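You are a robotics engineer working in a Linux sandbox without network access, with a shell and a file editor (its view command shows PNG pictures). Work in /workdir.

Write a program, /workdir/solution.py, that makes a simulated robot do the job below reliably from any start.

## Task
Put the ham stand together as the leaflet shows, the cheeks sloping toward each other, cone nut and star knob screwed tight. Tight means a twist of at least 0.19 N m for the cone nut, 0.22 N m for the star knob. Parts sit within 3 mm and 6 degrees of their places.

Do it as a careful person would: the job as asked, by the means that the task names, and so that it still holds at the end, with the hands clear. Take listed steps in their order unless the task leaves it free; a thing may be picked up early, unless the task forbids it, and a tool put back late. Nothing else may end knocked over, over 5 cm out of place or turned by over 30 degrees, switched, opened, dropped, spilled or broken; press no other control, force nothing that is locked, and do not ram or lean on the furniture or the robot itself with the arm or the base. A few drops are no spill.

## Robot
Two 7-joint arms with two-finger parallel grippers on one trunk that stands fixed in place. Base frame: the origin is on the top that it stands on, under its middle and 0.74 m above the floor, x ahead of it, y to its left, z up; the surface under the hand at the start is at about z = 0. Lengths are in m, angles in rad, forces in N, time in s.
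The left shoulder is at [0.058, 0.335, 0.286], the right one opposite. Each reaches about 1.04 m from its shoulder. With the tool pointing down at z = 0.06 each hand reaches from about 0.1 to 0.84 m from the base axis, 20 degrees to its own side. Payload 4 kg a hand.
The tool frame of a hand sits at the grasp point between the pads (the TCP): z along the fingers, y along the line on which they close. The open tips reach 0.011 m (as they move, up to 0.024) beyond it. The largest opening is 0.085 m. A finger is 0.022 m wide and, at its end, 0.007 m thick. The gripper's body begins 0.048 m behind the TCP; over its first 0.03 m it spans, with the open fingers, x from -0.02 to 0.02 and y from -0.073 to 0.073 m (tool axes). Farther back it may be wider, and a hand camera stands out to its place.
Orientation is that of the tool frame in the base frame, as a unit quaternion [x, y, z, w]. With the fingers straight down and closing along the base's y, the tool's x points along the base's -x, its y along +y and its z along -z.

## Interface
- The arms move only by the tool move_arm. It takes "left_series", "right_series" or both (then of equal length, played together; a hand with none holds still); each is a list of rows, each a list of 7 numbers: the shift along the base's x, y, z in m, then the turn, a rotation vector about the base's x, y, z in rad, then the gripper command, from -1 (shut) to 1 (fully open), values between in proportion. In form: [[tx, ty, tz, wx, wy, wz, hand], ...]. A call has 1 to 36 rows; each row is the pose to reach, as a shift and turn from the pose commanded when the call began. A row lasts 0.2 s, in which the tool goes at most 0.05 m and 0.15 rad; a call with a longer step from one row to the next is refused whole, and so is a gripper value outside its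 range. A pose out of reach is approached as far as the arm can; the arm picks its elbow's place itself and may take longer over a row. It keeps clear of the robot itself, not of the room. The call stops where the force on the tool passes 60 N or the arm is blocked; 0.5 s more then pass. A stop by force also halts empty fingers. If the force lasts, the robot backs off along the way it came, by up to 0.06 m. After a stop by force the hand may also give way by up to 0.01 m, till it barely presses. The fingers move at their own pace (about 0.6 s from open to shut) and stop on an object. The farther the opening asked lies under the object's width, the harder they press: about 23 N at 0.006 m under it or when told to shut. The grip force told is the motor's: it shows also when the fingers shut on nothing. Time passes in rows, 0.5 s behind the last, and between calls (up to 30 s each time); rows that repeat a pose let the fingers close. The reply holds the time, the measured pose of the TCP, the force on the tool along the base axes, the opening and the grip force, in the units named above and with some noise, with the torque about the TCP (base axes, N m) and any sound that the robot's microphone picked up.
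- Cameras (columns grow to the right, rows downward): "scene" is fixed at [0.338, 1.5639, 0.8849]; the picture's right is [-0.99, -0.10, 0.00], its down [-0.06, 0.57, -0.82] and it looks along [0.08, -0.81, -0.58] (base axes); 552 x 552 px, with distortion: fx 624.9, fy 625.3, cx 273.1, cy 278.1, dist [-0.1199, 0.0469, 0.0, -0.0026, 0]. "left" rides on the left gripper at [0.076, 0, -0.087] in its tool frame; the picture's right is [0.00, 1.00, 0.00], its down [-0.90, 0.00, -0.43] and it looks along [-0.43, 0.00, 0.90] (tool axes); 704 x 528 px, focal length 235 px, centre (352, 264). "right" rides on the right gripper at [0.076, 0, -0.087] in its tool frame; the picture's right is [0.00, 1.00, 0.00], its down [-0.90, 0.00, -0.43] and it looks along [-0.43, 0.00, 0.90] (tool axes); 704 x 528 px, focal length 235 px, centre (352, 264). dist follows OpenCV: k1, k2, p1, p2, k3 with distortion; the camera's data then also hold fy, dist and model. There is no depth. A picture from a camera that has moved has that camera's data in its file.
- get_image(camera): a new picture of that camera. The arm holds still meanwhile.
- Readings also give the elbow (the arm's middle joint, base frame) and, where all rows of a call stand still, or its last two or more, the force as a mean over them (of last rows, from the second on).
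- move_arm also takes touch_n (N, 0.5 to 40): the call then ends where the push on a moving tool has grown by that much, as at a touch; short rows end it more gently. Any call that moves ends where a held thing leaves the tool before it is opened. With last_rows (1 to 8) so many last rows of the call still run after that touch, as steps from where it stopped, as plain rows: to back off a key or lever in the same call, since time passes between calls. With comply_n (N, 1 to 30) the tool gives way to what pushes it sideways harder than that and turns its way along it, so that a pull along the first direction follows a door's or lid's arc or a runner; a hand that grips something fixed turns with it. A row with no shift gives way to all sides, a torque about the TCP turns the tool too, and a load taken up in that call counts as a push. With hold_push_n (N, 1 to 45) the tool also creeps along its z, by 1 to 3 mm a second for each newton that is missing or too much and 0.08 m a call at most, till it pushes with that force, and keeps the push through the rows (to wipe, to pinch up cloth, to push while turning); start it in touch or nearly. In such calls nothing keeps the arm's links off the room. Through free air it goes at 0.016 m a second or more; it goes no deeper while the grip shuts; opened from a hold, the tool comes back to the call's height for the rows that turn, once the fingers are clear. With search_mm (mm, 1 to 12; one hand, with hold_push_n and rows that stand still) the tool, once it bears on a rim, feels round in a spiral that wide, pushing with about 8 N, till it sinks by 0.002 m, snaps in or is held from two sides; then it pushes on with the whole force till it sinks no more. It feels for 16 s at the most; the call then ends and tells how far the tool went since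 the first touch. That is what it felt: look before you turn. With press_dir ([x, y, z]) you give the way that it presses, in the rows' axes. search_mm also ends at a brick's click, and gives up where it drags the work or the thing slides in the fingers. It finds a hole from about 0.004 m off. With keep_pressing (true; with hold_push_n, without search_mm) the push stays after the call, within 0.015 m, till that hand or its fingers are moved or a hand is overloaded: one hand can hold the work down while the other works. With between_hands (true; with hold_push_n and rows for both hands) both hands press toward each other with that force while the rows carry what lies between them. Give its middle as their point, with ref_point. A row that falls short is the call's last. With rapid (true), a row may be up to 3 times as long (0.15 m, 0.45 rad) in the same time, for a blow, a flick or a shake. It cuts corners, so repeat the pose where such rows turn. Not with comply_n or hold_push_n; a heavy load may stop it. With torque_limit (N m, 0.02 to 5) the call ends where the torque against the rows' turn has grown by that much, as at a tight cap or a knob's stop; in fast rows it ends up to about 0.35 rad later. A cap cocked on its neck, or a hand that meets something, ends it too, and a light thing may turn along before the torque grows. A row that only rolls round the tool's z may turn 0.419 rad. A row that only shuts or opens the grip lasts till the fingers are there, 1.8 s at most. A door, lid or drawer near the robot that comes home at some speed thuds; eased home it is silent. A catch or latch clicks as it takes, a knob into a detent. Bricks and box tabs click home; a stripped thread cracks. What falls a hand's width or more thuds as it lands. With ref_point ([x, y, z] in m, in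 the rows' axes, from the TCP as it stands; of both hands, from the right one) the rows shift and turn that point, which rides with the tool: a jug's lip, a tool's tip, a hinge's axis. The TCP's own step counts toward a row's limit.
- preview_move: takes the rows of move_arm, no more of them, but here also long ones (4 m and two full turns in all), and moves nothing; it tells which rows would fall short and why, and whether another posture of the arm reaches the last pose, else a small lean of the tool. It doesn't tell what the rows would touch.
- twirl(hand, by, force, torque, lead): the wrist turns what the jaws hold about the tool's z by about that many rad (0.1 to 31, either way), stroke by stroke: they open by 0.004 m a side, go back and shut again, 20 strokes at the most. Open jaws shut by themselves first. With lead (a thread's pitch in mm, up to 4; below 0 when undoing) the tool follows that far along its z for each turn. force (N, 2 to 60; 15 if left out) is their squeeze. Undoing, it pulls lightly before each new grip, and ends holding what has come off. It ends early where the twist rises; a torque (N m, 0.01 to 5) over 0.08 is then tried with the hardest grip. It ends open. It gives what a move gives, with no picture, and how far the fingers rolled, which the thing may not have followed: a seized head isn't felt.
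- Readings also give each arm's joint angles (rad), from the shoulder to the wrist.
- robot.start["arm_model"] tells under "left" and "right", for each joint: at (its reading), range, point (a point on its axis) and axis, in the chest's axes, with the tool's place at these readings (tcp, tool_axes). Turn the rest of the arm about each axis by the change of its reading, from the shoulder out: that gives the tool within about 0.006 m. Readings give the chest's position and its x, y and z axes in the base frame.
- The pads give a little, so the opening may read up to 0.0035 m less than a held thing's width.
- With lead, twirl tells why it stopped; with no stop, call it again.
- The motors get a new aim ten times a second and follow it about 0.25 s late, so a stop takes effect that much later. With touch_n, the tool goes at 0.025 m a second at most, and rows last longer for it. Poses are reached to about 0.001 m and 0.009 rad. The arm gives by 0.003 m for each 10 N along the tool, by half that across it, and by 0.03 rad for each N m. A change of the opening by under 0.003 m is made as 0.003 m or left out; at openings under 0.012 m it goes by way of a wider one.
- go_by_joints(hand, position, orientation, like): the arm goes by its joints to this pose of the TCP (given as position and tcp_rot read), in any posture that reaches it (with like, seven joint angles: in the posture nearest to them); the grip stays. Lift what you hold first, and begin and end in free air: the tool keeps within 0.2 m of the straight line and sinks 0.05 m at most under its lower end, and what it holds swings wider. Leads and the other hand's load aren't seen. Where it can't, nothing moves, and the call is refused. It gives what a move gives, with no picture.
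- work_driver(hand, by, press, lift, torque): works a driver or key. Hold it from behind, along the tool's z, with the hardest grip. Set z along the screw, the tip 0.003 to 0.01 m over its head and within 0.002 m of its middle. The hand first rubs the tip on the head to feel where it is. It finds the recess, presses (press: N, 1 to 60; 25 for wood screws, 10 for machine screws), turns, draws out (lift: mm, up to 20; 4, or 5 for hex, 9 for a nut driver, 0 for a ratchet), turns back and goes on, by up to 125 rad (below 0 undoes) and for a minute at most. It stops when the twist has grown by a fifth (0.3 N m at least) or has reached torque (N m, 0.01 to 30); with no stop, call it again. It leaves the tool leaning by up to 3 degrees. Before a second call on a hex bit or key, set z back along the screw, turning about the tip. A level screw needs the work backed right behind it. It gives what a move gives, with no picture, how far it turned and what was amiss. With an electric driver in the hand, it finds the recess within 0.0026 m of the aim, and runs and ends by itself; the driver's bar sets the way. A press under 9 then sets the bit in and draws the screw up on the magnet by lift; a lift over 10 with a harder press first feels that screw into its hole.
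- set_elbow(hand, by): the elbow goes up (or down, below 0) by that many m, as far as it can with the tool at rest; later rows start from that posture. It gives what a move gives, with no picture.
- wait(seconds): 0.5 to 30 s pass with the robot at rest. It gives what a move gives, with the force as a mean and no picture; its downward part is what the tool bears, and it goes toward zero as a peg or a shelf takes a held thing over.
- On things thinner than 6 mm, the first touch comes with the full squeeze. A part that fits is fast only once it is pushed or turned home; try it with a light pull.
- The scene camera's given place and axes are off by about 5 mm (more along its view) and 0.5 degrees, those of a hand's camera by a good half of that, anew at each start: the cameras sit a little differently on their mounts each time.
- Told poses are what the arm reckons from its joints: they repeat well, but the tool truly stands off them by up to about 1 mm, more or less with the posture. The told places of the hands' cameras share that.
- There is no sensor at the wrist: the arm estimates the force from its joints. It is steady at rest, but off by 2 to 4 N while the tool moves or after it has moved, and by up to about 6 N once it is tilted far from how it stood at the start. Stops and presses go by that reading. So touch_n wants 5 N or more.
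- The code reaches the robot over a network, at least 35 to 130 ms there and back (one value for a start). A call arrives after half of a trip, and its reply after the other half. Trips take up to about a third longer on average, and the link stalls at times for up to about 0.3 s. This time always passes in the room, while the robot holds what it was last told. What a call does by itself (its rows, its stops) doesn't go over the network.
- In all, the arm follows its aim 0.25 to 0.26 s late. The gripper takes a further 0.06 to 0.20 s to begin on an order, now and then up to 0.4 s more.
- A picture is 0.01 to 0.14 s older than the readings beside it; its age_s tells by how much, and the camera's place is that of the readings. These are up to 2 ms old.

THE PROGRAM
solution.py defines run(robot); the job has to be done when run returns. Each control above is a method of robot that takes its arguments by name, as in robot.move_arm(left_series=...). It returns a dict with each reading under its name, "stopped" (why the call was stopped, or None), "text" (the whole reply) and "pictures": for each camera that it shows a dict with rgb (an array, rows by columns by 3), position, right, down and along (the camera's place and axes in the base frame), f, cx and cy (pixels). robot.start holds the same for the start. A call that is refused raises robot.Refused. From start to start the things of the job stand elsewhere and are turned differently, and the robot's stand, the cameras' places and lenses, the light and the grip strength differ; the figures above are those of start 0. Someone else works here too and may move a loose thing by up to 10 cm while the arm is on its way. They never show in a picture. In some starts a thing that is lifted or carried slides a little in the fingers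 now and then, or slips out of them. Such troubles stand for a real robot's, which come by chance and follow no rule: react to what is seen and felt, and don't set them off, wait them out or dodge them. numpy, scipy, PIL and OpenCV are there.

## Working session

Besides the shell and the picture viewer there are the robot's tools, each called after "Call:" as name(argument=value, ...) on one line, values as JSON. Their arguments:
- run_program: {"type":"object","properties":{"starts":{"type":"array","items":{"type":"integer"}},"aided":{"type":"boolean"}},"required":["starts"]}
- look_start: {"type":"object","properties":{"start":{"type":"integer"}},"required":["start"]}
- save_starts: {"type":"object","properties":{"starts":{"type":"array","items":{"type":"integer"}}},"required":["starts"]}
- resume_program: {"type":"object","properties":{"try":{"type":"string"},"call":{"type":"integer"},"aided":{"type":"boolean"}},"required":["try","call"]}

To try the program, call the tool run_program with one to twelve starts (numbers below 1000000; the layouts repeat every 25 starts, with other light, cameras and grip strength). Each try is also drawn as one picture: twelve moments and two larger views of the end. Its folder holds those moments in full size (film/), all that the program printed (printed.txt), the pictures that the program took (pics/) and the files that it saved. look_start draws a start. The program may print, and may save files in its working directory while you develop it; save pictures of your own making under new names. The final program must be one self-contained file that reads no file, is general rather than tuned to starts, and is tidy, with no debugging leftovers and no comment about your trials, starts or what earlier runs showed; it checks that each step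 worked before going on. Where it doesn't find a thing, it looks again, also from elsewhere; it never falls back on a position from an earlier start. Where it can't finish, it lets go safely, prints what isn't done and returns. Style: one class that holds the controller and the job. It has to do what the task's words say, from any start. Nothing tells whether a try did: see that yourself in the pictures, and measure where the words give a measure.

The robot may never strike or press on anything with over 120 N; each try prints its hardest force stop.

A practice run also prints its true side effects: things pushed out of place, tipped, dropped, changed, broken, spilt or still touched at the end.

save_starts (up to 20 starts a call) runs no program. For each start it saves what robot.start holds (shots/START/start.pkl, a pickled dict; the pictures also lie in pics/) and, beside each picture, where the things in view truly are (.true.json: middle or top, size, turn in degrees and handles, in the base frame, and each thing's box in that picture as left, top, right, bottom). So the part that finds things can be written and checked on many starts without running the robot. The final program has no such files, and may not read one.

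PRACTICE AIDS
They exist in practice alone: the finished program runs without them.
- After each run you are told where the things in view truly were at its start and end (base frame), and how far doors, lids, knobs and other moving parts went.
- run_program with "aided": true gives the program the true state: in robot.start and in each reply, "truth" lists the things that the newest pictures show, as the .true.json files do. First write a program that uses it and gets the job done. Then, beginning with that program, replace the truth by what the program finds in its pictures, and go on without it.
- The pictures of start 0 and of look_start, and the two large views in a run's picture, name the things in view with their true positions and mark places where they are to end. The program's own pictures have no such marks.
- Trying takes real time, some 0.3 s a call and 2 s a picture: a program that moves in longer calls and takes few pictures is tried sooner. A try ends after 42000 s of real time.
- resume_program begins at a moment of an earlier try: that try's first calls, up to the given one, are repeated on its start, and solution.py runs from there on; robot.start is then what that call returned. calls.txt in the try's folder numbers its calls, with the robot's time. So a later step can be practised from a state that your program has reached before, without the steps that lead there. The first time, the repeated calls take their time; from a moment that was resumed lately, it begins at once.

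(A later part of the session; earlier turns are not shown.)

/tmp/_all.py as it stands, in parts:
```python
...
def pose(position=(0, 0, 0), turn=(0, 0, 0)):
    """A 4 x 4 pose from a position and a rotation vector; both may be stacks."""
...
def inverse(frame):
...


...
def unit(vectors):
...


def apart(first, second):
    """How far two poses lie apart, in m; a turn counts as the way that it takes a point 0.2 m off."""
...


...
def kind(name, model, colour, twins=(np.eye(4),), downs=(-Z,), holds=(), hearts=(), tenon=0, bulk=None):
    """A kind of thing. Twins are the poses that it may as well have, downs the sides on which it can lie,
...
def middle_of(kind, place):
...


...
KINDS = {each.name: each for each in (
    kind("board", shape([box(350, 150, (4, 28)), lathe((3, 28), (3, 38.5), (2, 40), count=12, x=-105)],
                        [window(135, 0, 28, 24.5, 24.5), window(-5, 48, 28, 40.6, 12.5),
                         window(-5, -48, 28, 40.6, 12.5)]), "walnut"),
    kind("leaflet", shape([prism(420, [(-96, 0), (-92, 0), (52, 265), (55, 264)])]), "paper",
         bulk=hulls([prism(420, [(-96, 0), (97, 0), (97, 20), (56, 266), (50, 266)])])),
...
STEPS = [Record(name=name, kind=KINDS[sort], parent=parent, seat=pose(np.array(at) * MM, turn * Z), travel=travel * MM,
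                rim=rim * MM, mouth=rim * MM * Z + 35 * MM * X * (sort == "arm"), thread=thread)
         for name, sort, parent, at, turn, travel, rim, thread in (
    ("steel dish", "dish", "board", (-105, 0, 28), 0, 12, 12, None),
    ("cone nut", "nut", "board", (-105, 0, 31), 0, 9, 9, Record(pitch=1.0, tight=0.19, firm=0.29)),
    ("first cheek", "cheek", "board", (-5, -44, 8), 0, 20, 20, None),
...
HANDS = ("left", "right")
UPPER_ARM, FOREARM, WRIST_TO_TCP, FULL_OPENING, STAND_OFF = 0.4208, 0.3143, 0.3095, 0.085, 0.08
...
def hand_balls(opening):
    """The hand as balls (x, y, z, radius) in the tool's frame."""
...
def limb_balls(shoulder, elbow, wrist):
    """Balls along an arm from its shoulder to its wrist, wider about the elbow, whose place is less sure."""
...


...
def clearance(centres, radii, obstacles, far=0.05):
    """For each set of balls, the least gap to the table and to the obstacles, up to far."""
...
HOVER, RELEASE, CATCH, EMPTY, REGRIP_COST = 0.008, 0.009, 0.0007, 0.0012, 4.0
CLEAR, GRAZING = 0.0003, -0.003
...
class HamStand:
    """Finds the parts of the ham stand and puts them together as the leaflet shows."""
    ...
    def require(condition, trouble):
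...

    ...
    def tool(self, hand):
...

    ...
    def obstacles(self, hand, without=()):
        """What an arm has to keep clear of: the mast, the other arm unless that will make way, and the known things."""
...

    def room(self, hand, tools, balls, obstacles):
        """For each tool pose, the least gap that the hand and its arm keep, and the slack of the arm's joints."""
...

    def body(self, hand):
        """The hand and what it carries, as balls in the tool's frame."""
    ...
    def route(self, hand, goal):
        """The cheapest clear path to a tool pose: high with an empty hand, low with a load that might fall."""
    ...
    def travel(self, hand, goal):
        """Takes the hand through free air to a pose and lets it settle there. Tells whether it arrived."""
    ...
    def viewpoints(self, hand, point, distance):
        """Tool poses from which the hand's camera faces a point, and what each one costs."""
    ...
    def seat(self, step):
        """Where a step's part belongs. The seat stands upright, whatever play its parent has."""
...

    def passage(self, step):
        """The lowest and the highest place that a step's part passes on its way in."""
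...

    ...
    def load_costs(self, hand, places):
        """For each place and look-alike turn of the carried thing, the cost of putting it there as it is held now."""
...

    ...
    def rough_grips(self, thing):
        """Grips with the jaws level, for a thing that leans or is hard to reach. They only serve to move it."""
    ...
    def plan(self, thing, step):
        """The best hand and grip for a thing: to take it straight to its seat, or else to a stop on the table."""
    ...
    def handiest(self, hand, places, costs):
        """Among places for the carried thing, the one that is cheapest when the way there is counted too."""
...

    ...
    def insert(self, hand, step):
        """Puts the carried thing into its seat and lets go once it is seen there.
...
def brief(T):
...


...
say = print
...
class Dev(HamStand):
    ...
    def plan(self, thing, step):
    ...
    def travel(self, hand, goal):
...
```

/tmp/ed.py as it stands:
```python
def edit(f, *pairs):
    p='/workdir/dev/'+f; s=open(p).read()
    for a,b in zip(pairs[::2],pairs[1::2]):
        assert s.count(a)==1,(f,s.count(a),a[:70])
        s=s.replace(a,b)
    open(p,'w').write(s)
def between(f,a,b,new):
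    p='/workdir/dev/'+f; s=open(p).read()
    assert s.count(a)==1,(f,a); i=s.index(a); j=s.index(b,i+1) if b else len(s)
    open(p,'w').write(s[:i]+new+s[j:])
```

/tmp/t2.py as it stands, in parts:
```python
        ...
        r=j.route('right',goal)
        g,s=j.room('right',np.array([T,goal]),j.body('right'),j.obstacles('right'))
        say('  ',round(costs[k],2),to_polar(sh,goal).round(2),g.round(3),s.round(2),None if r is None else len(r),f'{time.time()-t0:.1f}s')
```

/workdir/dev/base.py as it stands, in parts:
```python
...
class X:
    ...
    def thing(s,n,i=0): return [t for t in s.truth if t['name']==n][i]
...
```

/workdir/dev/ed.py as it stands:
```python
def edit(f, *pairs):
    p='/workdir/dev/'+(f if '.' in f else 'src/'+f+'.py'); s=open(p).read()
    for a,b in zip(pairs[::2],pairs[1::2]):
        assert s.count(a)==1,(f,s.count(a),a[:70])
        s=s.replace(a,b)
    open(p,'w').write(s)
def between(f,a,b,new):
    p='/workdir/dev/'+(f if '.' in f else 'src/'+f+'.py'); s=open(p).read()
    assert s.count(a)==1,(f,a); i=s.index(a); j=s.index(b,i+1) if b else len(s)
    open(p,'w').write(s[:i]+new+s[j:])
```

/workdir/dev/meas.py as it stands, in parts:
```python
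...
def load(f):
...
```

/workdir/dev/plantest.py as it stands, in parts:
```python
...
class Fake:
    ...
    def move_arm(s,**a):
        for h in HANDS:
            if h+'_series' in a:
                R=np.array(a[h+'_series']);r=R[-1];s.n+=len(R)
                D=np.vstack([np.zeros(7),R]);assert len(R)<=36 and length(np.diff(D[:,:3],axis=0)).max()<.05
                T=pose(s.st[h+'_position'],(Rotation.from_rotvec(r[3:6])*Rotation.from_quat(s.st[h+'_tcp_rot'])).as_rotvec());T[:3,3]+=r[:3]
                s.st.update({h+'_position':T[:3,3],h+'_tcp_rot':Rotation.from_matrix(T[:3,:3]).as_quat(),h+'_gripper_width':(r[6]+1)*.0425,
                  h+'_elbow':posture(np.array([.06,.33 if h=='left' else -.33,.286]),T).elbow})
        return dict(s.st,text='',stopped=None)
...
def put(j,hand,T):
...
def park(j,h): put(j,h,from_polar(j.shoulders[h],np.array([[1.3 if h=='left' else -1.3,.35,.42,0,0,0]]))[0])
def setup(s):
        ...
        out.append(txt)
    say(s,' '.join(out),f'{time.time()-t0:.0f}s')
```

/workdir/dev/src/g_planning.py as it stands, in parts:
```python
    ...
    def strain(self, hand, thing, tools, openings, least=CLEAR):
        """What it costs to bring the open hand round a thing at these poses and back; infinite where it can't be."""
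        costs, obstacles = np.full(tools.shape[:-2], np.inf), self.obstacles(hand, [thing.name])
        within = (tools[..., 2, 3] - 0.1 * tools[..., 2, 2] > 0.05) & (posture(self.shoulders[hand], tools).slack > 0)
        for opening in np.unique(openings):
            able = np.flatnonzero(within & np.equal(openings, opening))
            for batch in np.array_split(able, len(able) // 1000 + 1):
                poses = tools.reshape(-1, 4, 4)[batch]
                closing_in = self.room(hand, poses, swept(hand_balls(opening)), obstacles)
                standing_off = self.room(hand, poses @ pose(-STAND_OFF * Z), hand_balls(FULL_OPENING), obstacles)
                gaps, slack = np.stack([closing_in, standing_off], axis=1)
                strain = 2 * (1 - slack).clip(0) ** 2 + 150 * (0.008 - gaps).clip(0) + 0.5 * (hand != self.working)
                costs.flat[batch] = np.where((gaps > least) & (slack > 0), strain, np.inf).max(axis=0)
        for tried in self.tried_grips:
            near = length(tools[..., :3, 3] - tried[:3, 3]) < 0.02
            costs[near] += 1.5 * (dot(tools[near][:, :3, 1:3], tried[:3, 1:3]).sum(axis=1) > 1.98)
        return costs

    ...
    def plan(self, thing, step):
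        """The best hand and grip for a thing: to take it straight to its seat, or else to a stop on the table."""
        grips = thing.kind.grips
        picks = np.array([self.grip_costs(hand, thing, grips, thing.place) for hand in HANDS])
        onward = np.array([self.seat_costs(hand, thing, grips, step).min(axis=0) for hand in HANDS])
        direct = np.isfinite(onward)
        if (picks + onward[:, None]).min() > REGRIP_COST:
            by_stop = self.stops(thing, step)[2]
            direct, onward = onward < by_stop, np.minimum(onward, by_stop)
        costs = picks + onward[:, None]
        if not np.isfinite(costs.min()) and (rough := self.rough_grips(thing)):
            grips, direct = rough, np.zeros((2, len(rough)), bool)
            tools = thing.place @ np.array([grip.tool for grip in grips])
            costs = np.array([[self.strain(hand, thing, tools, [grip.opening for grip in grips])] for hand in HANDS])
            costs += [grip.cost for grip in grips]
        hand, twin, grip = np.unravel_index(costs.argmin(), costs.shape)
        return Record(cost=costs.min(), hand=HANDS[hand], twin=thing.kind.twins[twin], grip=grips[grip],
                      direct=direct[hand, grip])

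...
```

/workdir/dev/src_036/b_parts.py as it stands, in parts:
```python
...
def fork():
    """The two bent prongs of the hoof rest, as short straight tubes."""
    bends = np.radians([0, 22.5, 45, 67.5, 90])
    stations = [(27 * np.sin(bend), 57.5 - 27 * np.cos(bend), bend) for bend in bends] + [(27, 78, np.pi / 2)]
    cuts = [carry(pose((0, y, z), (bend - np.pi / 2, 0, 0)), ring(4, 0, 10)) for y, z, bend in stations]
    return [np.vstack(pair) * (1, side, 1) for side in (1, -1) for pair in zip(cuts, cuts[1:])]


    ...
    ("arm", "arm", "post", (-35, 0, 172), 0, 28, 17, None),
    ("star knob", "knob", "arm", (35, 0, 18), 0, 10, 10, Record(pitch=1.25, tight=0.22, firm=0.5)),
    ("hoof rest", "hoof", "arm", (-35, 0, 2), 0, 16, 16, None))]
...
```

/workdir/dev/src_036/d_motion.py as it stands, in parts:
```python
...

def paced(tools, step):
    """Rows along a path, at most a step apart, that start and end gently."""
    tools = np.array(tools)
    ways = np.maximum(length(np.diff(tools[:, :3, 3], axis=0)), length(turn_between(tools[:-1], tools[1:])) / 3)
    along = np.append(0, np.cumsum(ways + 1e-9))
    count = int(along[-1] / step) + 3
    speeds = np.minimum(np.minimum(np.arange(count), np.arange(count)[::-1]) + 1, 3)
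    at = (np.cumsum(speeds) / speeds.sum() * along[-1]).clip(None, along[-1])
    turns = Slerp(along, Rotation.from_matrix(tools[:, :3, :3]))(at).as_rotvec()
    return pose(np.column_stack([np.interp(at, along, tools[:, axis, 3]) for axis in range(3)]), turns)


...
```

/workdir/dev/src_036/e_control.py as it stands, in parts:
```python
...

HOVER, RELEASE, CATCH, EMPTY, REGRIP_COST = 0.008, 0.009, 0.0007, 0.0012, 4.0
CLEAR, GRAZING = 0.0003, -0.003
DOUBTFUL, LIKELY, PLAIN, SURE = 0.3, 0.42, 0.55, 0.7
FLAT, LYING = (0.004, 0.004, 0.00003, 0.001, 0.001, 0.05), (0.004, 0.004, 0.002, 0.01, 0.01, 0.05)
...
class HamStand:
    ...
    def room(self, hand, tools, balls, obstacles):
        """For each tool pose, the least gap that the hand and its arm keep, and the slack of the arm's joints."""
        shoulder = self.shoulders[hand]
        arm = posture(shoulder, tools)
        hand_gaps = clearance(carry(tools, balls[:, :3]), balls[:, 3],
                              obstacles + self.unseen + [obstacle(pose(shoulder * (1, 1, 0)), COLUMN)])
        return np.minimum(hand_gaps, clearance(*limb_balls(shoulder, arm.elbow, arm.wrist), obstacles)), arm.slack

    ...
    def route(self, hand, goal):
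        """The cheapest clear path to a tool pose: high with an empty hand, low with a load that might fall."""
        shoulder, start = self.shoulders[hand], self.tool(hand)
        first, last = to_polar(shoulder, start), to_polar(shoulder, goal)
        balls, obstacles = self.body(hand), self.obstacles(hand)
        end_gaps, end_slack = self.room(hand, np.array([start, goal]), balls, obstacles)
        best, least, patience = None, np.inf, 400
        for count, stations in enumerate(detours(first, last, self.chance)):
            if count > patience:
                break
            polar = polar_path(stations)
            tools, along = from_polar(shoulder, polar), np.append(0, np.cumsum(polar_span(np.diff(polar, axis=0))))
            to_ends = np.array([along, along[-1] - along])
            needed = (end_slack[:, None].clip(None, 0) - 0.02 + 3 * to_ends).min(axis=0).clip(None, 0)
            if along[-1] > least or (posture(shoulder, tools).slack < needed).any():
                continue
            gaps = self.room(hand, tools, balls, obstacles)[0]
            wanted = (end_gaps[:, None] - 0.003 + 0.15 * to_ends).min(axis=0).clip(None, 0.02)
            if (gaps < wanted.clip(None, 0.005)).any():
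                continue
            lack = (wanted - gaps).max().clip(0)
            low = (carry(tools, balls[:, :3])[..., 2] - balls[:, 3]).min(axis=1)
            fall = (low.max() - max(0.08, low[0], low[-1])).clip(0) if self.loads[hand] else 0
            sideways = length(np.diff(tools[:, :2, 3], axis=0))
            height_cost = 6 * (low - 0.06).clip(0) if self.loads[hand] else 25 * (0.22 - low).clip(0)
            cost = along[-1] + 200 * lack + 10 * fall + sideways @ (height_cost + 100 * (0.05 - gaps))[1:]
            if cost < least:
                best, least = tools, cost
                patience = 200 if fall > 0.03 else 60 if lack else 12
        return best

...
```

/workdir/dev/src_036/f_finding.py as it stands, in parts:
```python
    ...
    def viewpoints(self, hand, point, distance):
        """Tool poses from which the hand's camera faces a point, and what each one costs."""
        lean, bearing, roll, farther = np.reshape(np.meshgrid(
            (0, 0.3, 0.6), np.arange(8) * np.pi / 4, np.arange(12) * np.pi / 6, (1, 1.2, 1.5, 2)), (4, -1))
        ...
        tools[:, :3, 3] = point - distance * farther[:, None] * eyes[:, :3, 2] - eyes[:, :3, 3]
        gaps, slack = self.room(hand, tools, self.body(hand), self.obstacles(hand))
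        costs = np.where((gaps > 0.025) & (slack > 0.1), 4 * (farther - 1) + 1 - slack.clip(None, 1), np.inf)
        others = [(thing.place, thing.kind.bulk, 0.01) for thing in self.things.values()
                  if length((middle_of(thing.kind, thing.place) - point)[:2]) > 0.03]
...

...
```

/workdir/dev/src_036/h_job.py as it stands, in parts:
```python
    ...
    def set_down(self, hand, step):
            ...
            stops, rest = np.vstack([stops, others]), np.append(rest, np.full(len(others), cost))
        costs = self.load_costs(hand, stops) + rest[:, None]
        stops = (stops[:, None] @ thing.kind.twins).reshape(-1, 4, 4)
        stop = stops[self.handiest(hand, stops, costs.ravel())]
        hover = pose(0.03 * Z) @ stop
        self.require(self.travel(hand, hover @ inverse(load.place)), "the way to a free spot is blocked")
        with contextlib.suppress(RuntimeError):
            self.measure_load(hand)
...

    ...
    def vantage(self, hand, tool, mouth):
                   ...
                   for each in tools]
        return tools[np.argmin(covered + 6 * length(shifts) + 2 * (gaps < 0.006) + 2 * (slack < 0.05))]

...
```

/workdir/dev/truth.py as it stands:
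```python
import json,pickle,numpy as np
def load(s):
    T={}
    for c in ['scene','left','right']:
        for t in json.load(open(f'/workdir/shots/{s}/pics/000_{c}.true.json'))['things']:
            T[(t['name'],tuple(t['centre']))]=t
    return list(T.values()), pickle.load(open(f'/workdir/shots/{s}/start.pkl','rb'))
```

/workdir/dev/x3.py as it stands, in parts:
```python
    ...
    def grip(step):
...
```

View /workdir/v/a.png

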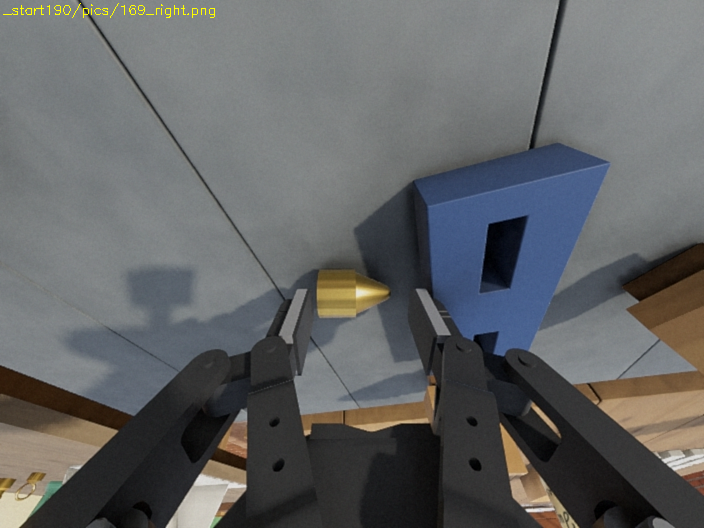

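```bash
cd /workdir/dev && python3 - <<'E'
from ed import *
edit('d_motion','''def paced(tools, step):''','''def easing(at_ends, to_ends, rate, most):
    """The margin that a path has to keep: what its ends have, and more and more away from them."""
    return (at_ends[:, None] + rate * to_ends).min(axis=0).clip(None, most)


def paced(tools, step):''')
edit('e_control',
'''        """For each tool pose, the least gap that the hand and its arm keep, and the slack of the arm's joints."""''',
'''        """For each tool pose, the least gap that the hand keeps, that of its arm, and the slack of the arm's joints."""''',
'''        return np.minimum(hand_gaps, clearance(*limb_balls(shoulder, arm.elbow, arm.wrist), obstacles)), arm.slack''',
'''        return hand_gaps, clearance(*limb_balls(shoulder, arm.elbow, arm.wrist), obstacles), arm.slack''',
'''        end_gaps, end_slack = self.room(hand, np.array([start, goal]), balls, obstacles)''',
'''        *end_gaps, end_slack = self.room(hand, np.array([start, goal]), balls, obstacles)''',
'''            needed = (end_slack[:, None].clip(None, 0) - 0.02 + 3 * to_ends).min(axis=0).clip(None, 0)
''','''            needed = easing(end_slack.clip(None, 0) - 0.02, to_ends, 3, 0)
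''',
'''            gaps = self.room(hand, tools, balls, obstacles)[0]
            wanted = (end_gaps[:, None] - 0.003 + 0.15 * to_ends).min(axis=0).clip(None, 0.02)
            if (gaps < wanted.clip(None, 0.005)).any():
                continue
            lack = (wanted - gaps).max().clip(0)
''','''            gaps = np.array(self.room(hand, tools, balls, obstacles)[:2])
            # Near its shoulder an arm moves far less than its hand, so a narrow gap opens only slowly there.
            if (gaps < [easing(ends - 0.003, to_ends, rate, 0.005) for ends, rate in zip(end_gaps, (0.15, 0.02))]).any():
                continue
            lack = ([easing(ends - 0.003, to_ends, 0.15, 0.02) for ends in end_gaps] - gaps).max(axis=1).clip(0).sum()
''',
'''100 * (0.05 - gaps))[1:]''','''100 * (0.05 - gaps.min(axis=0)))[1:]''')
edit('f_finding',
'''        gaps, slack = self.room(hand, tools, self.body(hand), self.obstacles(hand))
        costs = np.where((gaps > 0.025) & (slack > 0.1), 4 * (farther - 1) + 1 - slack.clip(None, 1), np.inf)
''','''        gaps, arm_gaps, slack = self.room(hand, tools, self.body(hand), self.obstacles(hand))
        costs = 4 * (farther - 1) + (1 - slack).clip(0) + 200 * (0.025 - arm_gaps).clip(0)
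        costs[(gaps < 0.025) | (arm_gaps < 0.01) | (slack < 0.1)] = np.inf
''')
edit('g_planning',
'''                gaps, slack = np.stack([closing_in, standing_off], axis=1)
                strain = 2 * (1 - slack).clip(0) ** 2 + 150 * (0.008 - gaps).clip(0) + 0.5 * (hand != self.working)
                costs.flat[batch] = np.where((gaps > least) & (slack > 0), strain, np.inf).max(axis=0)
''','''                gaps, arm_gaps, slack = np.stack([closing_in, standing_off], axis=1)
                strain = 2 * (1 - slack).clip(0) ** 2 + 150 * ((0.008 - gaps).clip(0) + (0.008 - arm_gaps).clip(0))
                clear = (np.minimum(gaps, arm_gaps) > least) & (slack > 0)
                costs.flat[batch] = np.where(clear, strain, np.inf).max(axis=0) + 0.5 * (hand != self.working)
''')
edit('h_job',
'''        costs = self.load_costs(hand, stops) + rest[:, None]
        stops = (stops[:, None] @ thing.kind.twins).reshape(-1, 4, 4)
        stop = stops[self.handiest(hand, stops, costs.ravel())]
        hover = pose(0.03 * Z) @ stop
        self.require(self.travel(hand, hover @ inverse(load.place)), "the way to a free spot is blocked")
''','''        costs = (self.load_costs(hand, stops) + rest[:, None]).ravel()
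        hovers = pose(0.03 * Z) @ (stops[:, None] @ thing.kind.twins).reshape(-1, 4, 4)
        for _ in range(5):
            hover = hovers[self.handiest(hand, hovers, costs)]
            if arrived := self.travel(hand, hover @ inverse(load.place)):
                break
            costs[apart(hover, hovers) < 0.1] = np.inf
        self.require(arrived, "the way to a free spot is blocked")
''',
'''        gaps, slack = self.room(hand, tools, self.body(hand), self.obstacles(hand))
''','''        *gaps, slack = self.room(hand, tools, self.body(hand), self.obstacles(hand))
''','''2 * (gaps < 0.006)''','''2 * (np.min(gaps, axis=0) < 0.006)''')
E
grep -n "self.room(" src/*.py; sed -i 's/g,s=j.room/*g,s=j.room/; s/g.round(3)/np.round(g,3).tolist()/' /tmp/t2.py; timeout 500 python3 /tmp/t2.py; cat rt.py | head -30
```

```text
src/e_control.py:134:        *end_gaps, end_slack = self.room(hand, np.array([start, goal]), balls, obstacles)
src/e_control.py:145:            gaps = np.array(self.room(hand, tools, balls, obstacles)[:2])
src/f_finding.py:40:        gaps, arm_gaps, slack = self.room(hand, tools, self.body(hand), self.obstacles(hand))
src/g_planning.py:12:                closing_in = self.room(hand, poses, swept(hand_balls(opening)), obstacles)
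src/g_planning.py:13:                standing_off = self.room(hand, poses @ pose(-STAND_OFF * Z), hand_balls(FULL_OPENING), obstacles)
src/h_job.py:91:        *gaps, slack = self.room(hand, tools, self.body(hand), self.obstacles(hand))
cost 18.1 [ 0.7864 -0.6574  0.1167] z[ 0.421 -0.729 -0.54 ] yaw -60.00 slack 1.28 polar [-0.17  0.6   0.12 -0.77 -0.64 -0.88]
   0.07 [0.26 0.6  0.1  0.77 0.64 2.27] [[0.036, 0.03], [0.001, 0.015]] [1.28 0.9 ] 92 0.2s
   0.08 [0.39 0.57 0.1  0.84 0.54 2.14] [[0.036, 0.03], [0.001, 0.017]] [1.28 0.88] 84 0.3s
   0.18 [ 0.12  0.61  0.1  -0.74  0.67 -2.3 ] [[0.036, 0.03], [0.001, 0.011]] [1.28 0.86] 71 0.2s
   0.32 [ 1.33  0.5   0.1  -0.93  0.37 -1.94] [[0.036, 0.03], [0.001, 0.05]] [1.28 0.7 ] 99 1.1s
   0.47 [ 0.26  0.48  0.1  -0.94  0.34 -1.92] [[0.036, 0.03], [0.001, 0.014]] [1.28 0.63] 48 0.3s
   0.48 [0.13 0.47 0.1  0.95 0.3  1.88] [[0.036, 0.03], [0.001, 0.011]] [1.28 0.63] 82 1.0s
cost 18.5 [ 0.7896 -0.6572  0.1166] z[ 0.421 -0.729 -0.54 ] yaw -33.62 slack 1.31 polar [-0.17  0.61  0.12 -0.77 -0.64 -0.62]
   0.0 [ 0.26  0.48  0.1  -0.94  0.34 -1.66] [[0.038, 0.03], [0.001, 0.014]] [1.31 1.29] 58 0.3s
   0.0 [ 1.25  0.54  0.1  -0.68  0.73 -2.13] [[0.038, 0.03], [0.001, 0.049]] [1.31 1.13] 104 1.0s
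   0.0 [ 1.33  0.5   0.1  -0.93  0.37 -1.68] [[0.038, 0.03], [0.001, 0.05]] [1.31 1.36] 104 1.2s
   0.1 [ 1.44  0.43  0.1  -0.89  0.46 -1.79] [[0.038, 0.03], [0.001, 0.05]] [1.31 0.9 ] 102 0.4s
   0.1 [ 0.29  0.57  0.1  -0.62  0.79 -2.21] [[0.038, 0.03], [0.001, 0.015]] [1.31 1.1 ] 58 0.2s
   0.18 [ 0.12  0.61  0.1  -0.74  0.67 -2.04] [[0.038, 0.03], [0.001, 0.011]] [1.31 1.41] 50 0.2s
cost 18.5 [ 0.7915 -0.6578  0.1165] z[ 0.421 -0.729 -0.54 ] yaw -86.38 slack 1.33 polar [-0.17  0.61  0.12 -0.77 -0.64 -1.14]
   0.0 [0.18 0.53 0.1  0.71 0.7  2.08] [[0.039, 0.03], [0.001, 0.013]] [1.33 1.14] 90 1.0s
   0.0 [0.39 0.57 0.1  0.84 0.54 1.87] [[0.039, 0.03], [0.001, 0.017]] [1.33 1.54] 90 0.3s
   0.01 [0.29 0.43 0.1  0.99 0.15 1.46] [[0.039, 0.03], [0.001, 0.014]] [1.33 1.07] 85 1.0s
   0.01 [0.13 0.48 0.1  0.95 0.3  1.61] [[0.039, 0.03], [0.001, 0.011]] [1.33 1.29] 83 0.3s
   0.07 [0.26 0.61 0.1  0.77 0.64 2.  ] [[0.039, 0.03], [0.001, 0.015]] [1.33 1.5 ] 97 0.9s
   0.17 [0.01 0.41 0.1  0.91 0.42 1.74] [[0.039, 0.028], [0.001, 0.008]] [1.33 0.84] 88 1.0s
cost 19.2 [ 0.7954 -0.6574  0.1167] z[ 0.421 -0.729 -0.54 ] yaw 120.00 slack 1.36 polar [-0.17  0.61  0.12 -0.77 -0.64  2.26]
   6.64 [0.41 0.62 0.05 0.8  0.69 2.2 ] [[0.039, 0.026], [0.001, 0.016]] [1.36 1.01] 92 0.2s
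   6.73 [ 1.26  0.54  0.1  -0.68  0.73  0.75] [[0.039, 0.03], [0.001, 0.049]] [1.36 1.84] 98 1.1s
   6.73 [ 1.44  0.43  0.1  -0.89  0.46  1.09] [[0.039, 0.03], [0.001, 0.05]] [1.36 2.65] 102 0.6s
   6.73 [ 1.33  0.5   0.1  -0.93  0.37  1.2 ] [[0.039, 0.03], [0.001, 0.05]] [1.36 2.58] 101 1.2s
   6.73 [ 0.39  0.57  0.1   0.84  0.54 -1.  ] [[0.039, 0.03], [0.001, 0.017]] [1.36 2.07] 98 1.0s
   6.73 [ 0.29  0.43  0.1   0.99  0.15 -1.42] [[0.039, 0.03], [0.001, 0.014]] [1.36 1.96] 95 0.5s
from inhand import *
def at(run,call,held=None):
    p=[q for q in pics(run) if q['call']<=call][-1];j=job_at(p);j.state={**j.state,**p['state']};j.working=p['camera'];j.unseen=[]
    if held: t=j.things[held];j.loads[j.working]=Record(thing=t,width=j.opening(j.working),place=inverse(j.tool(j.working))@t.place)
    return j
def goal(pos,z,yaw):
    z=unit(np.array(z));x=np.array([np.cos(np.radians(yaw)),np.sin(np.radians(yaw)),0]);x[2]=-(x@z)/z[2];x=unit(x);T=pose(pos);T[:3,:3]=np.column_stack([x,np.cross(z,x),z]);return T
for call,held,G in ((1095,None,goal([0.7372,-0.7019,0.1192],[0.487,-0.112,-0.866],-12.95)),(1124,'second cheek',goal([0.5074,-0.2726,0.1042],[0.25,-0.436,-0.865],-60.73)),
  (1173,'second cheek',goal([0.568,-0.5354,0.0629],[-0.421,-0.76,-0.496],-121.02)),(502,'first cheek',goal([0.6187,-0.6222,0.0758],[0,0.008,-1.],-90.32)),(1249,'second cheek',goal([0.6141,-0.4067,0.0597],[0.342,0.665,-0.664],-119.81))):
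    j=at((20,121),call,held);h=j.working;S=j.tool(h)
    print(call,brief(S),j.room(h,np.array([S,G]),j.body(h),j.obstacles(h)),to_polar(j.shoulders[h],S),to_polar(j.shoulders[h],G),j.route(h,G) is not None)
    for n,t in j.things.items():
        g=j.room(h,np.array([S,G]),j.body(h),[obstacle(t.place,t.kind.bulk)])[0]
        if g.min()<.02 and n!=held: print('   ',n,g,mm(t.place[:3,3]))
    print('    other arm',j.tool(HANDS[h=='left'])[:3,3],j.room(h,np.array([S,G]),j.body(h),j.obstacles(h)[:2])[0])
```

```bash
cd /workdir/dev && cat > /tmp/t7.py <<'E'
import sys; sys.path.insert(0,'/workdir/dev')
from plantest import *
j=setup(15)
for st in STEPS[:2]: j.things[st.name].place=j.seat(st); j.built[st.name]=j.things[st.name]
step=[s for s in STEPS[2:4] if j.things[s.name].place[1,3]<-.6][0];t=j.things[step.name];L=j.things['leaflet'];home=L.place;sh=j.shoulders['right']
for d in (-.002,0,.001,.002,.003,.004,.006):
    L.place=pose(d*unit(np.array([-.3,1,0])))@home
    p=HamStand.plan(j,t,step);T=t.place@p.twin@p.grip.tool
    say(d,round(p.cost,1),np.round(j.room('right',T[None],hand_balls(p.grip.opening),j.obstacles('right',[t.name])),4).ravel(),brief(T))
E
python3 /tmp/t7.py; python3 - <<'E'
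from ed import *
edit('g_planning','''                strain = 2 * (1 - slack).clip(0) ** 2 + 150 * ((0.008 - gaps).clip(0) + (0.008 - arm_gaps).clip(0))
                clear = (np.minimum(gaps, arm_gaps) > least) & (slack > 0)
''','''                strain = 2 * (1 - slack).clip(0) ** 2 + 150 * (0.008 - gaps).clip(0) + 400 * (0.008 - arm_gaps).clip(0)
                clear = (gaps > least) & (arm_gaps > GRAZING) & (slack > 0)
''')
E
echo; python3 /tmp/t7.py
```

```text
-0.002 17.5 [0.0208 0.0009 1.0876] [ 0.7891 -0.6617  0.0685] z[ 0.421 -0.729 -0.54 ] yaw -60.00
0 18.1 [0.0164 0.0006 1.0807] [ 0.7864 -0.6574  0.0717] z[ 0.421 -0.729 -0.54 ] yaw -60.00
0.001 19.7 [0.0076 0.0004 0.1919] [ 0.7855 -0.6557  0.0677] z[ 0.474 -0.822 -0.315] yaw -60.00
0.002 inf [ 0.0159 -0.0177 -2.2165] [ 0.7967 -0.678   0.057 ] z[ 0. -0. -1.] yaw -0.00
0.003 inf [ 0.0159 -0.0181 -2.2165] [ 0.7967 -0.678   0.057 ] z[ 0. -0. -1.] yaw -0.00
0.004 inf [ 0.0159 -0.0184 -2.2165] [ 0.7967 -0.678   0.057 ] z[ 0. -0. -1.] yaw -0.00
0.006 inf [ 0.0159 -0.0192 -2.2165] [ 0.7967 -0.678   0.057 ] z[ 0. -0. -1.] yaw -0.00

-0.002 8.4 [ 0.0213 -0.0024  1.1285] [ 0.7944 -0.6714  0.049 ] z[ 0.406 -0.579 -0.707] yaw -55.00
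0 8.8 [ 0.0223 -0.0026  1.1357] [ 0.7912 -0.6668  0.0547] z[ 0.406 -0.579 -0.707] yaw -55.00
0.001 9.1 [ 0.0084 -0.002   0.4088] [ 0.7939 -0.6707  0.0478] z[ 0.497 -0.709 -0.5  ] yaw -55.00
0.002 9.3 [ 0.0084 -0.0024  0.4088] [ 0.7939 -0.6707  0.0478] z[ 0.497 -0.709 -0.5  ] yaw -55.00
0.003 9.4 [ 0.0084 -0.0027  0.4088] [ 0.7939 -0.6707  0.0478] z[ 0.497 -0.709 -0.5  ] yaw -55.00
0.004 9.7 [ 0.0124 -0.0025  0.3966] [ 0.7899 -0.665   0.0518] z[ 0.497 -0.709 -0.5  ] yaw -55.00
0.006 20.5 [ 0.0208 -0.0021  1.0876] [ 0.7891 -0.6617  0.0685] z[ 0.421 -0.729 -0.54 ] yaw -60.00
```

```bash
cd /workdir/dev && cat > routes.py <<'E'
"""routes.py SEED [LAYOUT...]: plans and routes of a whole job, with every estimate a little off"""
from plantest import *
seed=int(sys.argv[1])
for s in map(int,sys.argv[2:]) if len(sys.argv)>2 else range(25):
    j=setup(s);rng=np.random.default_rng(100*seed+s);out=[];t0=time.time();least=[1,1]
    for k,name in (('knob','star knob'),('hoof','hoof rest')): j.things.setdefault(name,Record(name=name,kind=KINDS[k],place=pose((.3,.05+.1*(k=='hoof'),0))))
    for o in j.things.values(): o.place=pose(rng.normal(size=3)*(.0015,.0015,0))@o.place
    def go(h,G,tag):
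        r=j.route(h,G)
        if r is None: out.append('NOROUTE-'+tag)
        else: least[1]=min(least[1],j.room(h,r,j.body(h),j.obstacles(h))[1].min())
        put(j,h,G)
    for step in STEPS:
        t=j.things[step.name];txt=step.kind.name+':'
        for k in range(4):
            p=HamStand.plan(j,t,step);h=p.hand
            if not np.isfinite(p.cost): txt+='NONE';break
            if h!=j.working: park(j,j.working);j.working=h
            j.state[h+'_gripper_width']=.085;tools,c=j.viewpoints(h,middle_of(t.kind,t.place),.17+.8*t.kind.radius)
            if np.isfinite(c).any(): go(h,tools[c.argmin()],'view')
            else: out.append('NOVIEW')
            t.place=t.place@p.twin;T=t.place@p.grip.tool;txt+=f"{h[0]}{p.cost:.0f}"
            j.state[h+'_gripper_width']=max(p.grip.opening,.06);go(h,T@pose(-STAND_OFF*Z),'pick')
            put(j,h,pose(.045*Z)@T);j.state[h+'_gripper_width']=p.grip.width
            j.loads[h]=load=Record(thing=t,width=p.grip.width,place=inverse(p.grip.held),grip=p.grip);t.place=j.tool(h)@load.place
            if p.direct: places,c,up=j.seat(step)@t.kind.twins,j.load_costs(h,j.passage(step)).max(axis=0),step.travel+HOVER+.02
            else:
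                stops,rest,_=j.stops(t,step);c=(j.load_costs(h,stops)+rest.clip(None,70)[:,None]).ravel();places,up=(stops[:,None]@t.kind.twins).reshape(-1,4,4),.03
            if not np.isfinite(c).any(): txt+='NOPUT';j.loads[h]=None;break
            P=places[j.handiest(h,places,c)];go(h,pose(up*Z)@P@inverse(load.place),'carry')
            j.loads[h]=None;t.place=P;put(j,h,P@inverse(load.place)@pose(-STAND_OFF*Z))
            if p.direct: break
            txt+='>'
        t.place=j.seat(step);j.built[step.name]=t;out.append(txt)
    say(s,' '.join(out),f'arm gap {1000*least[1]:.0f}',f'{time.time()-t0:.0f}s',flush=True)
E
sleep 100; OMP_NUM_THREADS=1 OPENBLAS_NUM_THREADS=1 python3 routes.py 1 $(seq 0 12) > /tmp/r1a.txt 2>&1 & sleep 103;  OMP_NUM_THREADS=1 OPENBLAS_NUM_THREADS=1 timeout 460 python3 routes.py 1 $(seq 13 24) > /tmp/r1b.txt 2>&1; cat /tmp/r1a.txt /tmp/r1b.txt
```

```text
0 dish:l2 nut:l7>l2 cheek:l1 cheek:l0 post:r1 arm:l8>l1 knob:l2 hoof:l3 arm gap 50 21s
1 dish:r8>r2 nut:r5>r0 cheek:r0 cheek:r0 post:r0 arm:r1 knob:l2 hoof:r4 arm gap 8 20s
2 dish:r2 nut:r10>r2 cheek:r3 cheek:r0 post:r0 arm:r1 knob:r0 hoof:l1 arm gap 0 18s
3 dish:r4 nut:r17>r0 cheek:r3 cheek:r6>r0 post:r0 arm:r0 knob:r0 hoof:r1 arm gap 8 24s
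4 dish:r2 nut:r7>r2 cheek:r0 cheek:r0 post:r0 arm:r0 knob:r2 hoof:r3 arm gap 32 21s
5 dish:r2 nut:r3 cheek:r0 cheek:r0 post:r0 arm:r0 knob:r0 hoof:r3 arm gap 9 2s
6 dish:r2 nut:r7>r2 cheek:r3 cheek:r1 post:r1 arm:r1 knob:r0 hoof:r2 arm gap 7 20s
7 dish:r2 nut:NONE cheek:r1 cheek:r0 post:r0 arm:r0 knob:r0 hoof:r2 arm gap 35 9s
8 dish:r2 nut:r7>r3 cheek:r1 cheek:r0 post:r0 arm:r0 knob:r0 hoof:r3 arm gap 40 18s
9 dish:r2 nut:l4 cheek:r5 cheek:r0 post:r0 arm:l6>r2 knob:r0 hoof:r1 arm gap 49 8s
10 dish:r2 nut:r7>r2 cheek:r0 cheek:r0 post:r5 arm:r0 knob:r0 hoof:r2 arm gap 13 23s
11 dish:r2 nut:r2 cheek:r0 cheek:r3 post:r1 arm:r1 knob:r0 hoof:r3 arm gap 17 3s
12 dish:r2 nut:r5>r0 cheek:r1 cheek:r0 post:r0 arm:r1 knob:r0 hoof:r2 arm gap 50 18s
13 dish:r2 nut:r7>r2 cheek:r1 cheek:r0 post:r0 arm:r0 knob:r0 hoof:r3 arm gap 29 17s
14 dish:r2 nut:r7>r2 cheek:r5 cheek:r4 post:r0 arm:r0 knob:r0 hoof:r4 arm gap 41 15s
15 dish:r2 nut:r9>r2 cheek:r8>r0 cheek:r6 post:r0 arm:r0 knob:r0 hoof:r2 arm gap -1 29s
16 dish:r2 nut:r8>r3 cheek:r0 cheek:r0 post:r1 arm:r2 knob:r0 hoof:r1 arm gap 31 18s
17 dish:r2 nut:r7>r2 cheek:r0 cheek:r0 post:r0 arm:r1 knob:r0 hoof:r2 arm gap 20 17s
18 dish:r2 nut:r8>r2 cheek:r0 cheek:r0 post:r0 arm:r0 knob:r0 hoof:r2 arm gap 21 16s
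19 dish:r2 nut:r8>r1 cheek:r0 cheek:r1 post:r0 arm:r2 knob:r0 hoof:r2 arm gap 46 18s
20 dish:r2 nut:r7>r2 cheek:r0 cheek:r0 post:r0 arm:r0 knob:r0 hoof:r3 arm gap 17 17s
21 dish:r2 nut:r7>r2 cheek:r0 cheek:r0 post:r1 arm:r2 knob:r1 hoof:r1 arm gap 14 18s
22 dish:r2 nut:r17>r3 cheek:r0 cheek:r2 post:r0 arm:r1 knob:r0 hoof:r3 arm gap 36 15s
23 dish:r3 nut:r7>r2 cheek:r4 cheek:r0 post:r0 arm:r0 knob:r0 hoof:r4 arm gap 50 18s
24 dish:l2 nut:l7>l3 cheek:l0 cheek:l1 post:r4 arm:l7 knob:r1 hoof:r8>r4 arm gap 29 35s
```

```bash
cd /workdir/dev && python3 - <<'E'
from ed import *
edit('g_planning','''                strain = 2 * (1 - slack).clip(0) ** 2 + 150 * (0.008 - gaps).clip(0) + 400 * (0.008 - arm_gaps).clip(0)
                clear = (gaps > least) & (arm_gaps > GRAZING) & (slack > 0)
                costs.flat[batch] = np.where(clear, strain, np.inf).max(axis=0) + 0.5 * (hand != self.working)
''','''                strain = 2 * (1 - slack).clip(0) ** 2 + 150 * (0.008 - gaps).clip(0) + 400 * (0.008 - arm_gaps).clip(0)
                strain += LAST_RESORT * (arm_gaps < CLEAR) + 0.5 * (hand != self.working)
                costs.flat[batch] = np.where((gaps > least) & (arm_gaps > GRAZING) & (slack > 0), strain, np.inf).max(axis=0)
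''',
'''        if not np.isfinite(costs.min()) and (rough := self.rough_grips(thing)):
            grips, direct = rough, np.zeros((2, len(rough)), bool)
            tools = thing.place @ np.array([grip.tool for grip in grips])
            costs = np.array([[self.strain(hand, thing, tools, [grip.opening for grip in grips])] for hand in HANDS])
            costs += [grip.cost for grip in grips]
''','''        if costs.min() > LAST_RESORT and (rough := self.rough_grips(thing)):
            tools = thing.place @ np.array([grip.tool for grip in rough])
            rough_costs = np.array([[self.strain(hand, thing, tools, [grip.opening for grip in rough])] for hand in HANDS])
            rough_costs += [grip.cost for grip in rough]
            if rough_costs.min() < costs.min():
                grips, costs, direct = rough, rough_costs, np.zeros((2, len(rough)), bool)
''')
edit('e_control','HOVER, RELEASE, CATCH, EMPTY, REGRIP_COST = 0.008, 0.009, 0.0007, 0.0012, 4.0\nCLEAR, GRAZING = 0.0003, -0.003\n',
'HOVER, RELEASE, CATCH, EMPTY = 0.008, 0.009, 0.0007, 0.0012\nCLEAR, GRAZING, REGRIP_COST, LAST_RESORT = 0.0003, -0.003, 4.0, 40.0\n')
E
python3 /tmp/t7.py; export OMP_NUM_THREADS=1 OPENBLAS_NUM_THREADS=1; python3 routes.py 2 $(seq 0 12) > /tmp/r1a.txt 2>&1 & timeout 460 python3 routes.py 2 $(seq 13 24) > /tmp/r1b.txt 2>&1; wait; cat /tmp/r1a.txt /tmp/r1b.txt
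```

```text
-0.002 19.3 [0.0208 0.0009 1.0876] [ 0.7891 -0.6617  0.0685] z[ 0.421 -0.729 -0.54 ] yaw -60.00
0 20.0 [0.0164 0.0006 1.0807] [ 0.7864 -0.6574  0.0717] z[ 0.421 -0.729 -0.54 ] yaw -60.00
0.001 21.6 [0.0076 0.0004 0.1919] [ 0.7855 -0.6557  0.0677] z[ 0.474 -0.822 -0.315] yaw -60.00
0.002 49.3 [ 0.0084 -0.0024  0.4088] [ 0.7939 -0.6707  0.0478] z[ 0.497 -0.709 -0.5  ] yaw -55.00
0.003 49.4 [ 0.0084 -0.0027  0.4088] [ 0.7939 -0.6707  0.0478] z[ 0.497 -0.709 -0.5  ] yaw -55.00
0.004 49.7 [ 0.0124 -0.0025  0.3966] [ 0.7899 -0.665   0.0518] z[ 0.497 -0.709 -0.5  ] yaw -55.00
0.006 60.5 [ 0.0208 -0.0021  1.0876] [ 0.7891 -0.6617  0.0685] z[ 0.421 -0.729 -0.54 ] yaw -60.00
0 dish:l2 nut:l7>l2 cheek:l1 cheek:l0 post:r1 arm:r8>r1 knob:r1 hoof:r4 arm gap 9 20s
1 dish:r8>r2 nut:r6>r0 cheek:r0 cheek:r0 post:r0 arm:r1 knob:l2 hoof:r4 arm gap 20 18s
2 dish:r2 nut:r9>r2 cheek:r3 cheek:r0 post:r0 arm:r1 knob:r0 hoof:l1 arm gap 3 17s
3 dish:r4 nut:r11>r2 cheek:r4 cheek:r7>r0 post:r0 arm:r0 knob:r0 hoof:r1 arm gap 4 23s
4 dish:r2 nut:r7>r2 cheek:r0 cheek:r0 post:r0 arm:r0 knob:r1 hoof:r3 arm gap 30 19s
5 dish:r2 nut:r3 cheek:r0 cheek:r0 post:r0 arm:r0 knob:r0 hoof:r3 arm gap 8 2s
6 dish:r2 nut:r7>r2 cheek:r3 cheek:r1 post:r1 arm:r1 knob:r0 hoof:r2 arm gap 9 18s
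7 dish:r2 nut:NONE cheek:r1 cheek:r0 post:r0 arm:r0 knob:r0 hoof:r2 arm gap 34 8s
8 dish:r2 nut:r7>r3 cheek:r1 cheek:r0 post:r0 arm:r0 knob:r0 hoof:r3 arm gap 23 18s
9 dish:r2 nut:l4 cheek:r5 cheek:r0 post:r0 arm:l6>r2 knob:r0 hoof:r1 arm gap 50 8s
10 dish:r2 nut:r7>r2 cheek:r0 cheek:r0 post:r5 arm:r0 knob:r0 hoof:r2 arm gap 16 22s
11 dish:r2 nut:r2 cheek:r0 cheek:r3 post:r1 arm:r1 knob:r0 hoof:r3 arm gap 18 3s
12 dish:r2 nut:r5>r0 cheek:r1 cheek:r0 post:r0 arm:r1 knob:r0 hoof:r2 arm gap 50 17s
13 dish:r2 nut:r7>r2 cheek:r1 cheek:r0 post:r0 arm:r0 knob:r0 hoof:r3 arm gap 28 16s
14 dish:r2 nut:r7>r0 cheek:r5 cheek:r4 post:r0 arm:r0 knob:r0 hoof:r4 arm gap 39 14s
15 dish:r2 nut:r9>r2 cheek:r49>r0 cheek:r15>r5>r0 post:r0 arm:r0 knob:r0 hoof:r2 arm gap -1 36s
16 dish:r2 nut:r8>r3 cheek:r0 cheek:r0 post:r1 arm:r2 knob:r0 hoof:r1 arm gap 29 18s
17 dish:r2 nut:r7>r2 cheek:r0 cheek:r0 post:r0 arm:r1 knob:r0 hoof:r2 arm gap 23 18s
18 dish:r2 nut:r8>r2 cheek:r0 cheek:r0 post:r0 arm:r0 knob:r0 hoof:r1 arm gap 21 16s
19 dish:r2 nut:r7>r1 cheek:r0 cheek:r1 post:r0 arm:r2 knob:r0 hoof:r2 arm gap 45 18s
20 dish:r2 nut:r7>r2 cheek:r0 cheek:r0 post:r0 arm:r0 knob:r0 hoof:r3 arm gap 13 19s
21 dish:r2 nut:r7>r2 cheek:r0 cheek:r0 post:r1 arm:r1 knob:r1 hoof:r1 arm gap 17 18s
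22 dish:r2 nut:r10>r3 cheek:r0 cheek:r2 post:r0 arm:r1 knob:r0 hoof:r3 arm gap 43 16s
23 dish:r2 nut:r7>r2 cheek:r4 cheek:r0 post:r0 arm:r0 knob:r0 hoof:r4 arm gap 34 18s
24 dish:l2 nut:l7>l3 cheek:l0 cheek:l1 post:r4 arm:l7 knob:r1 hoof:r8>r4 arm gap 29 34s
```

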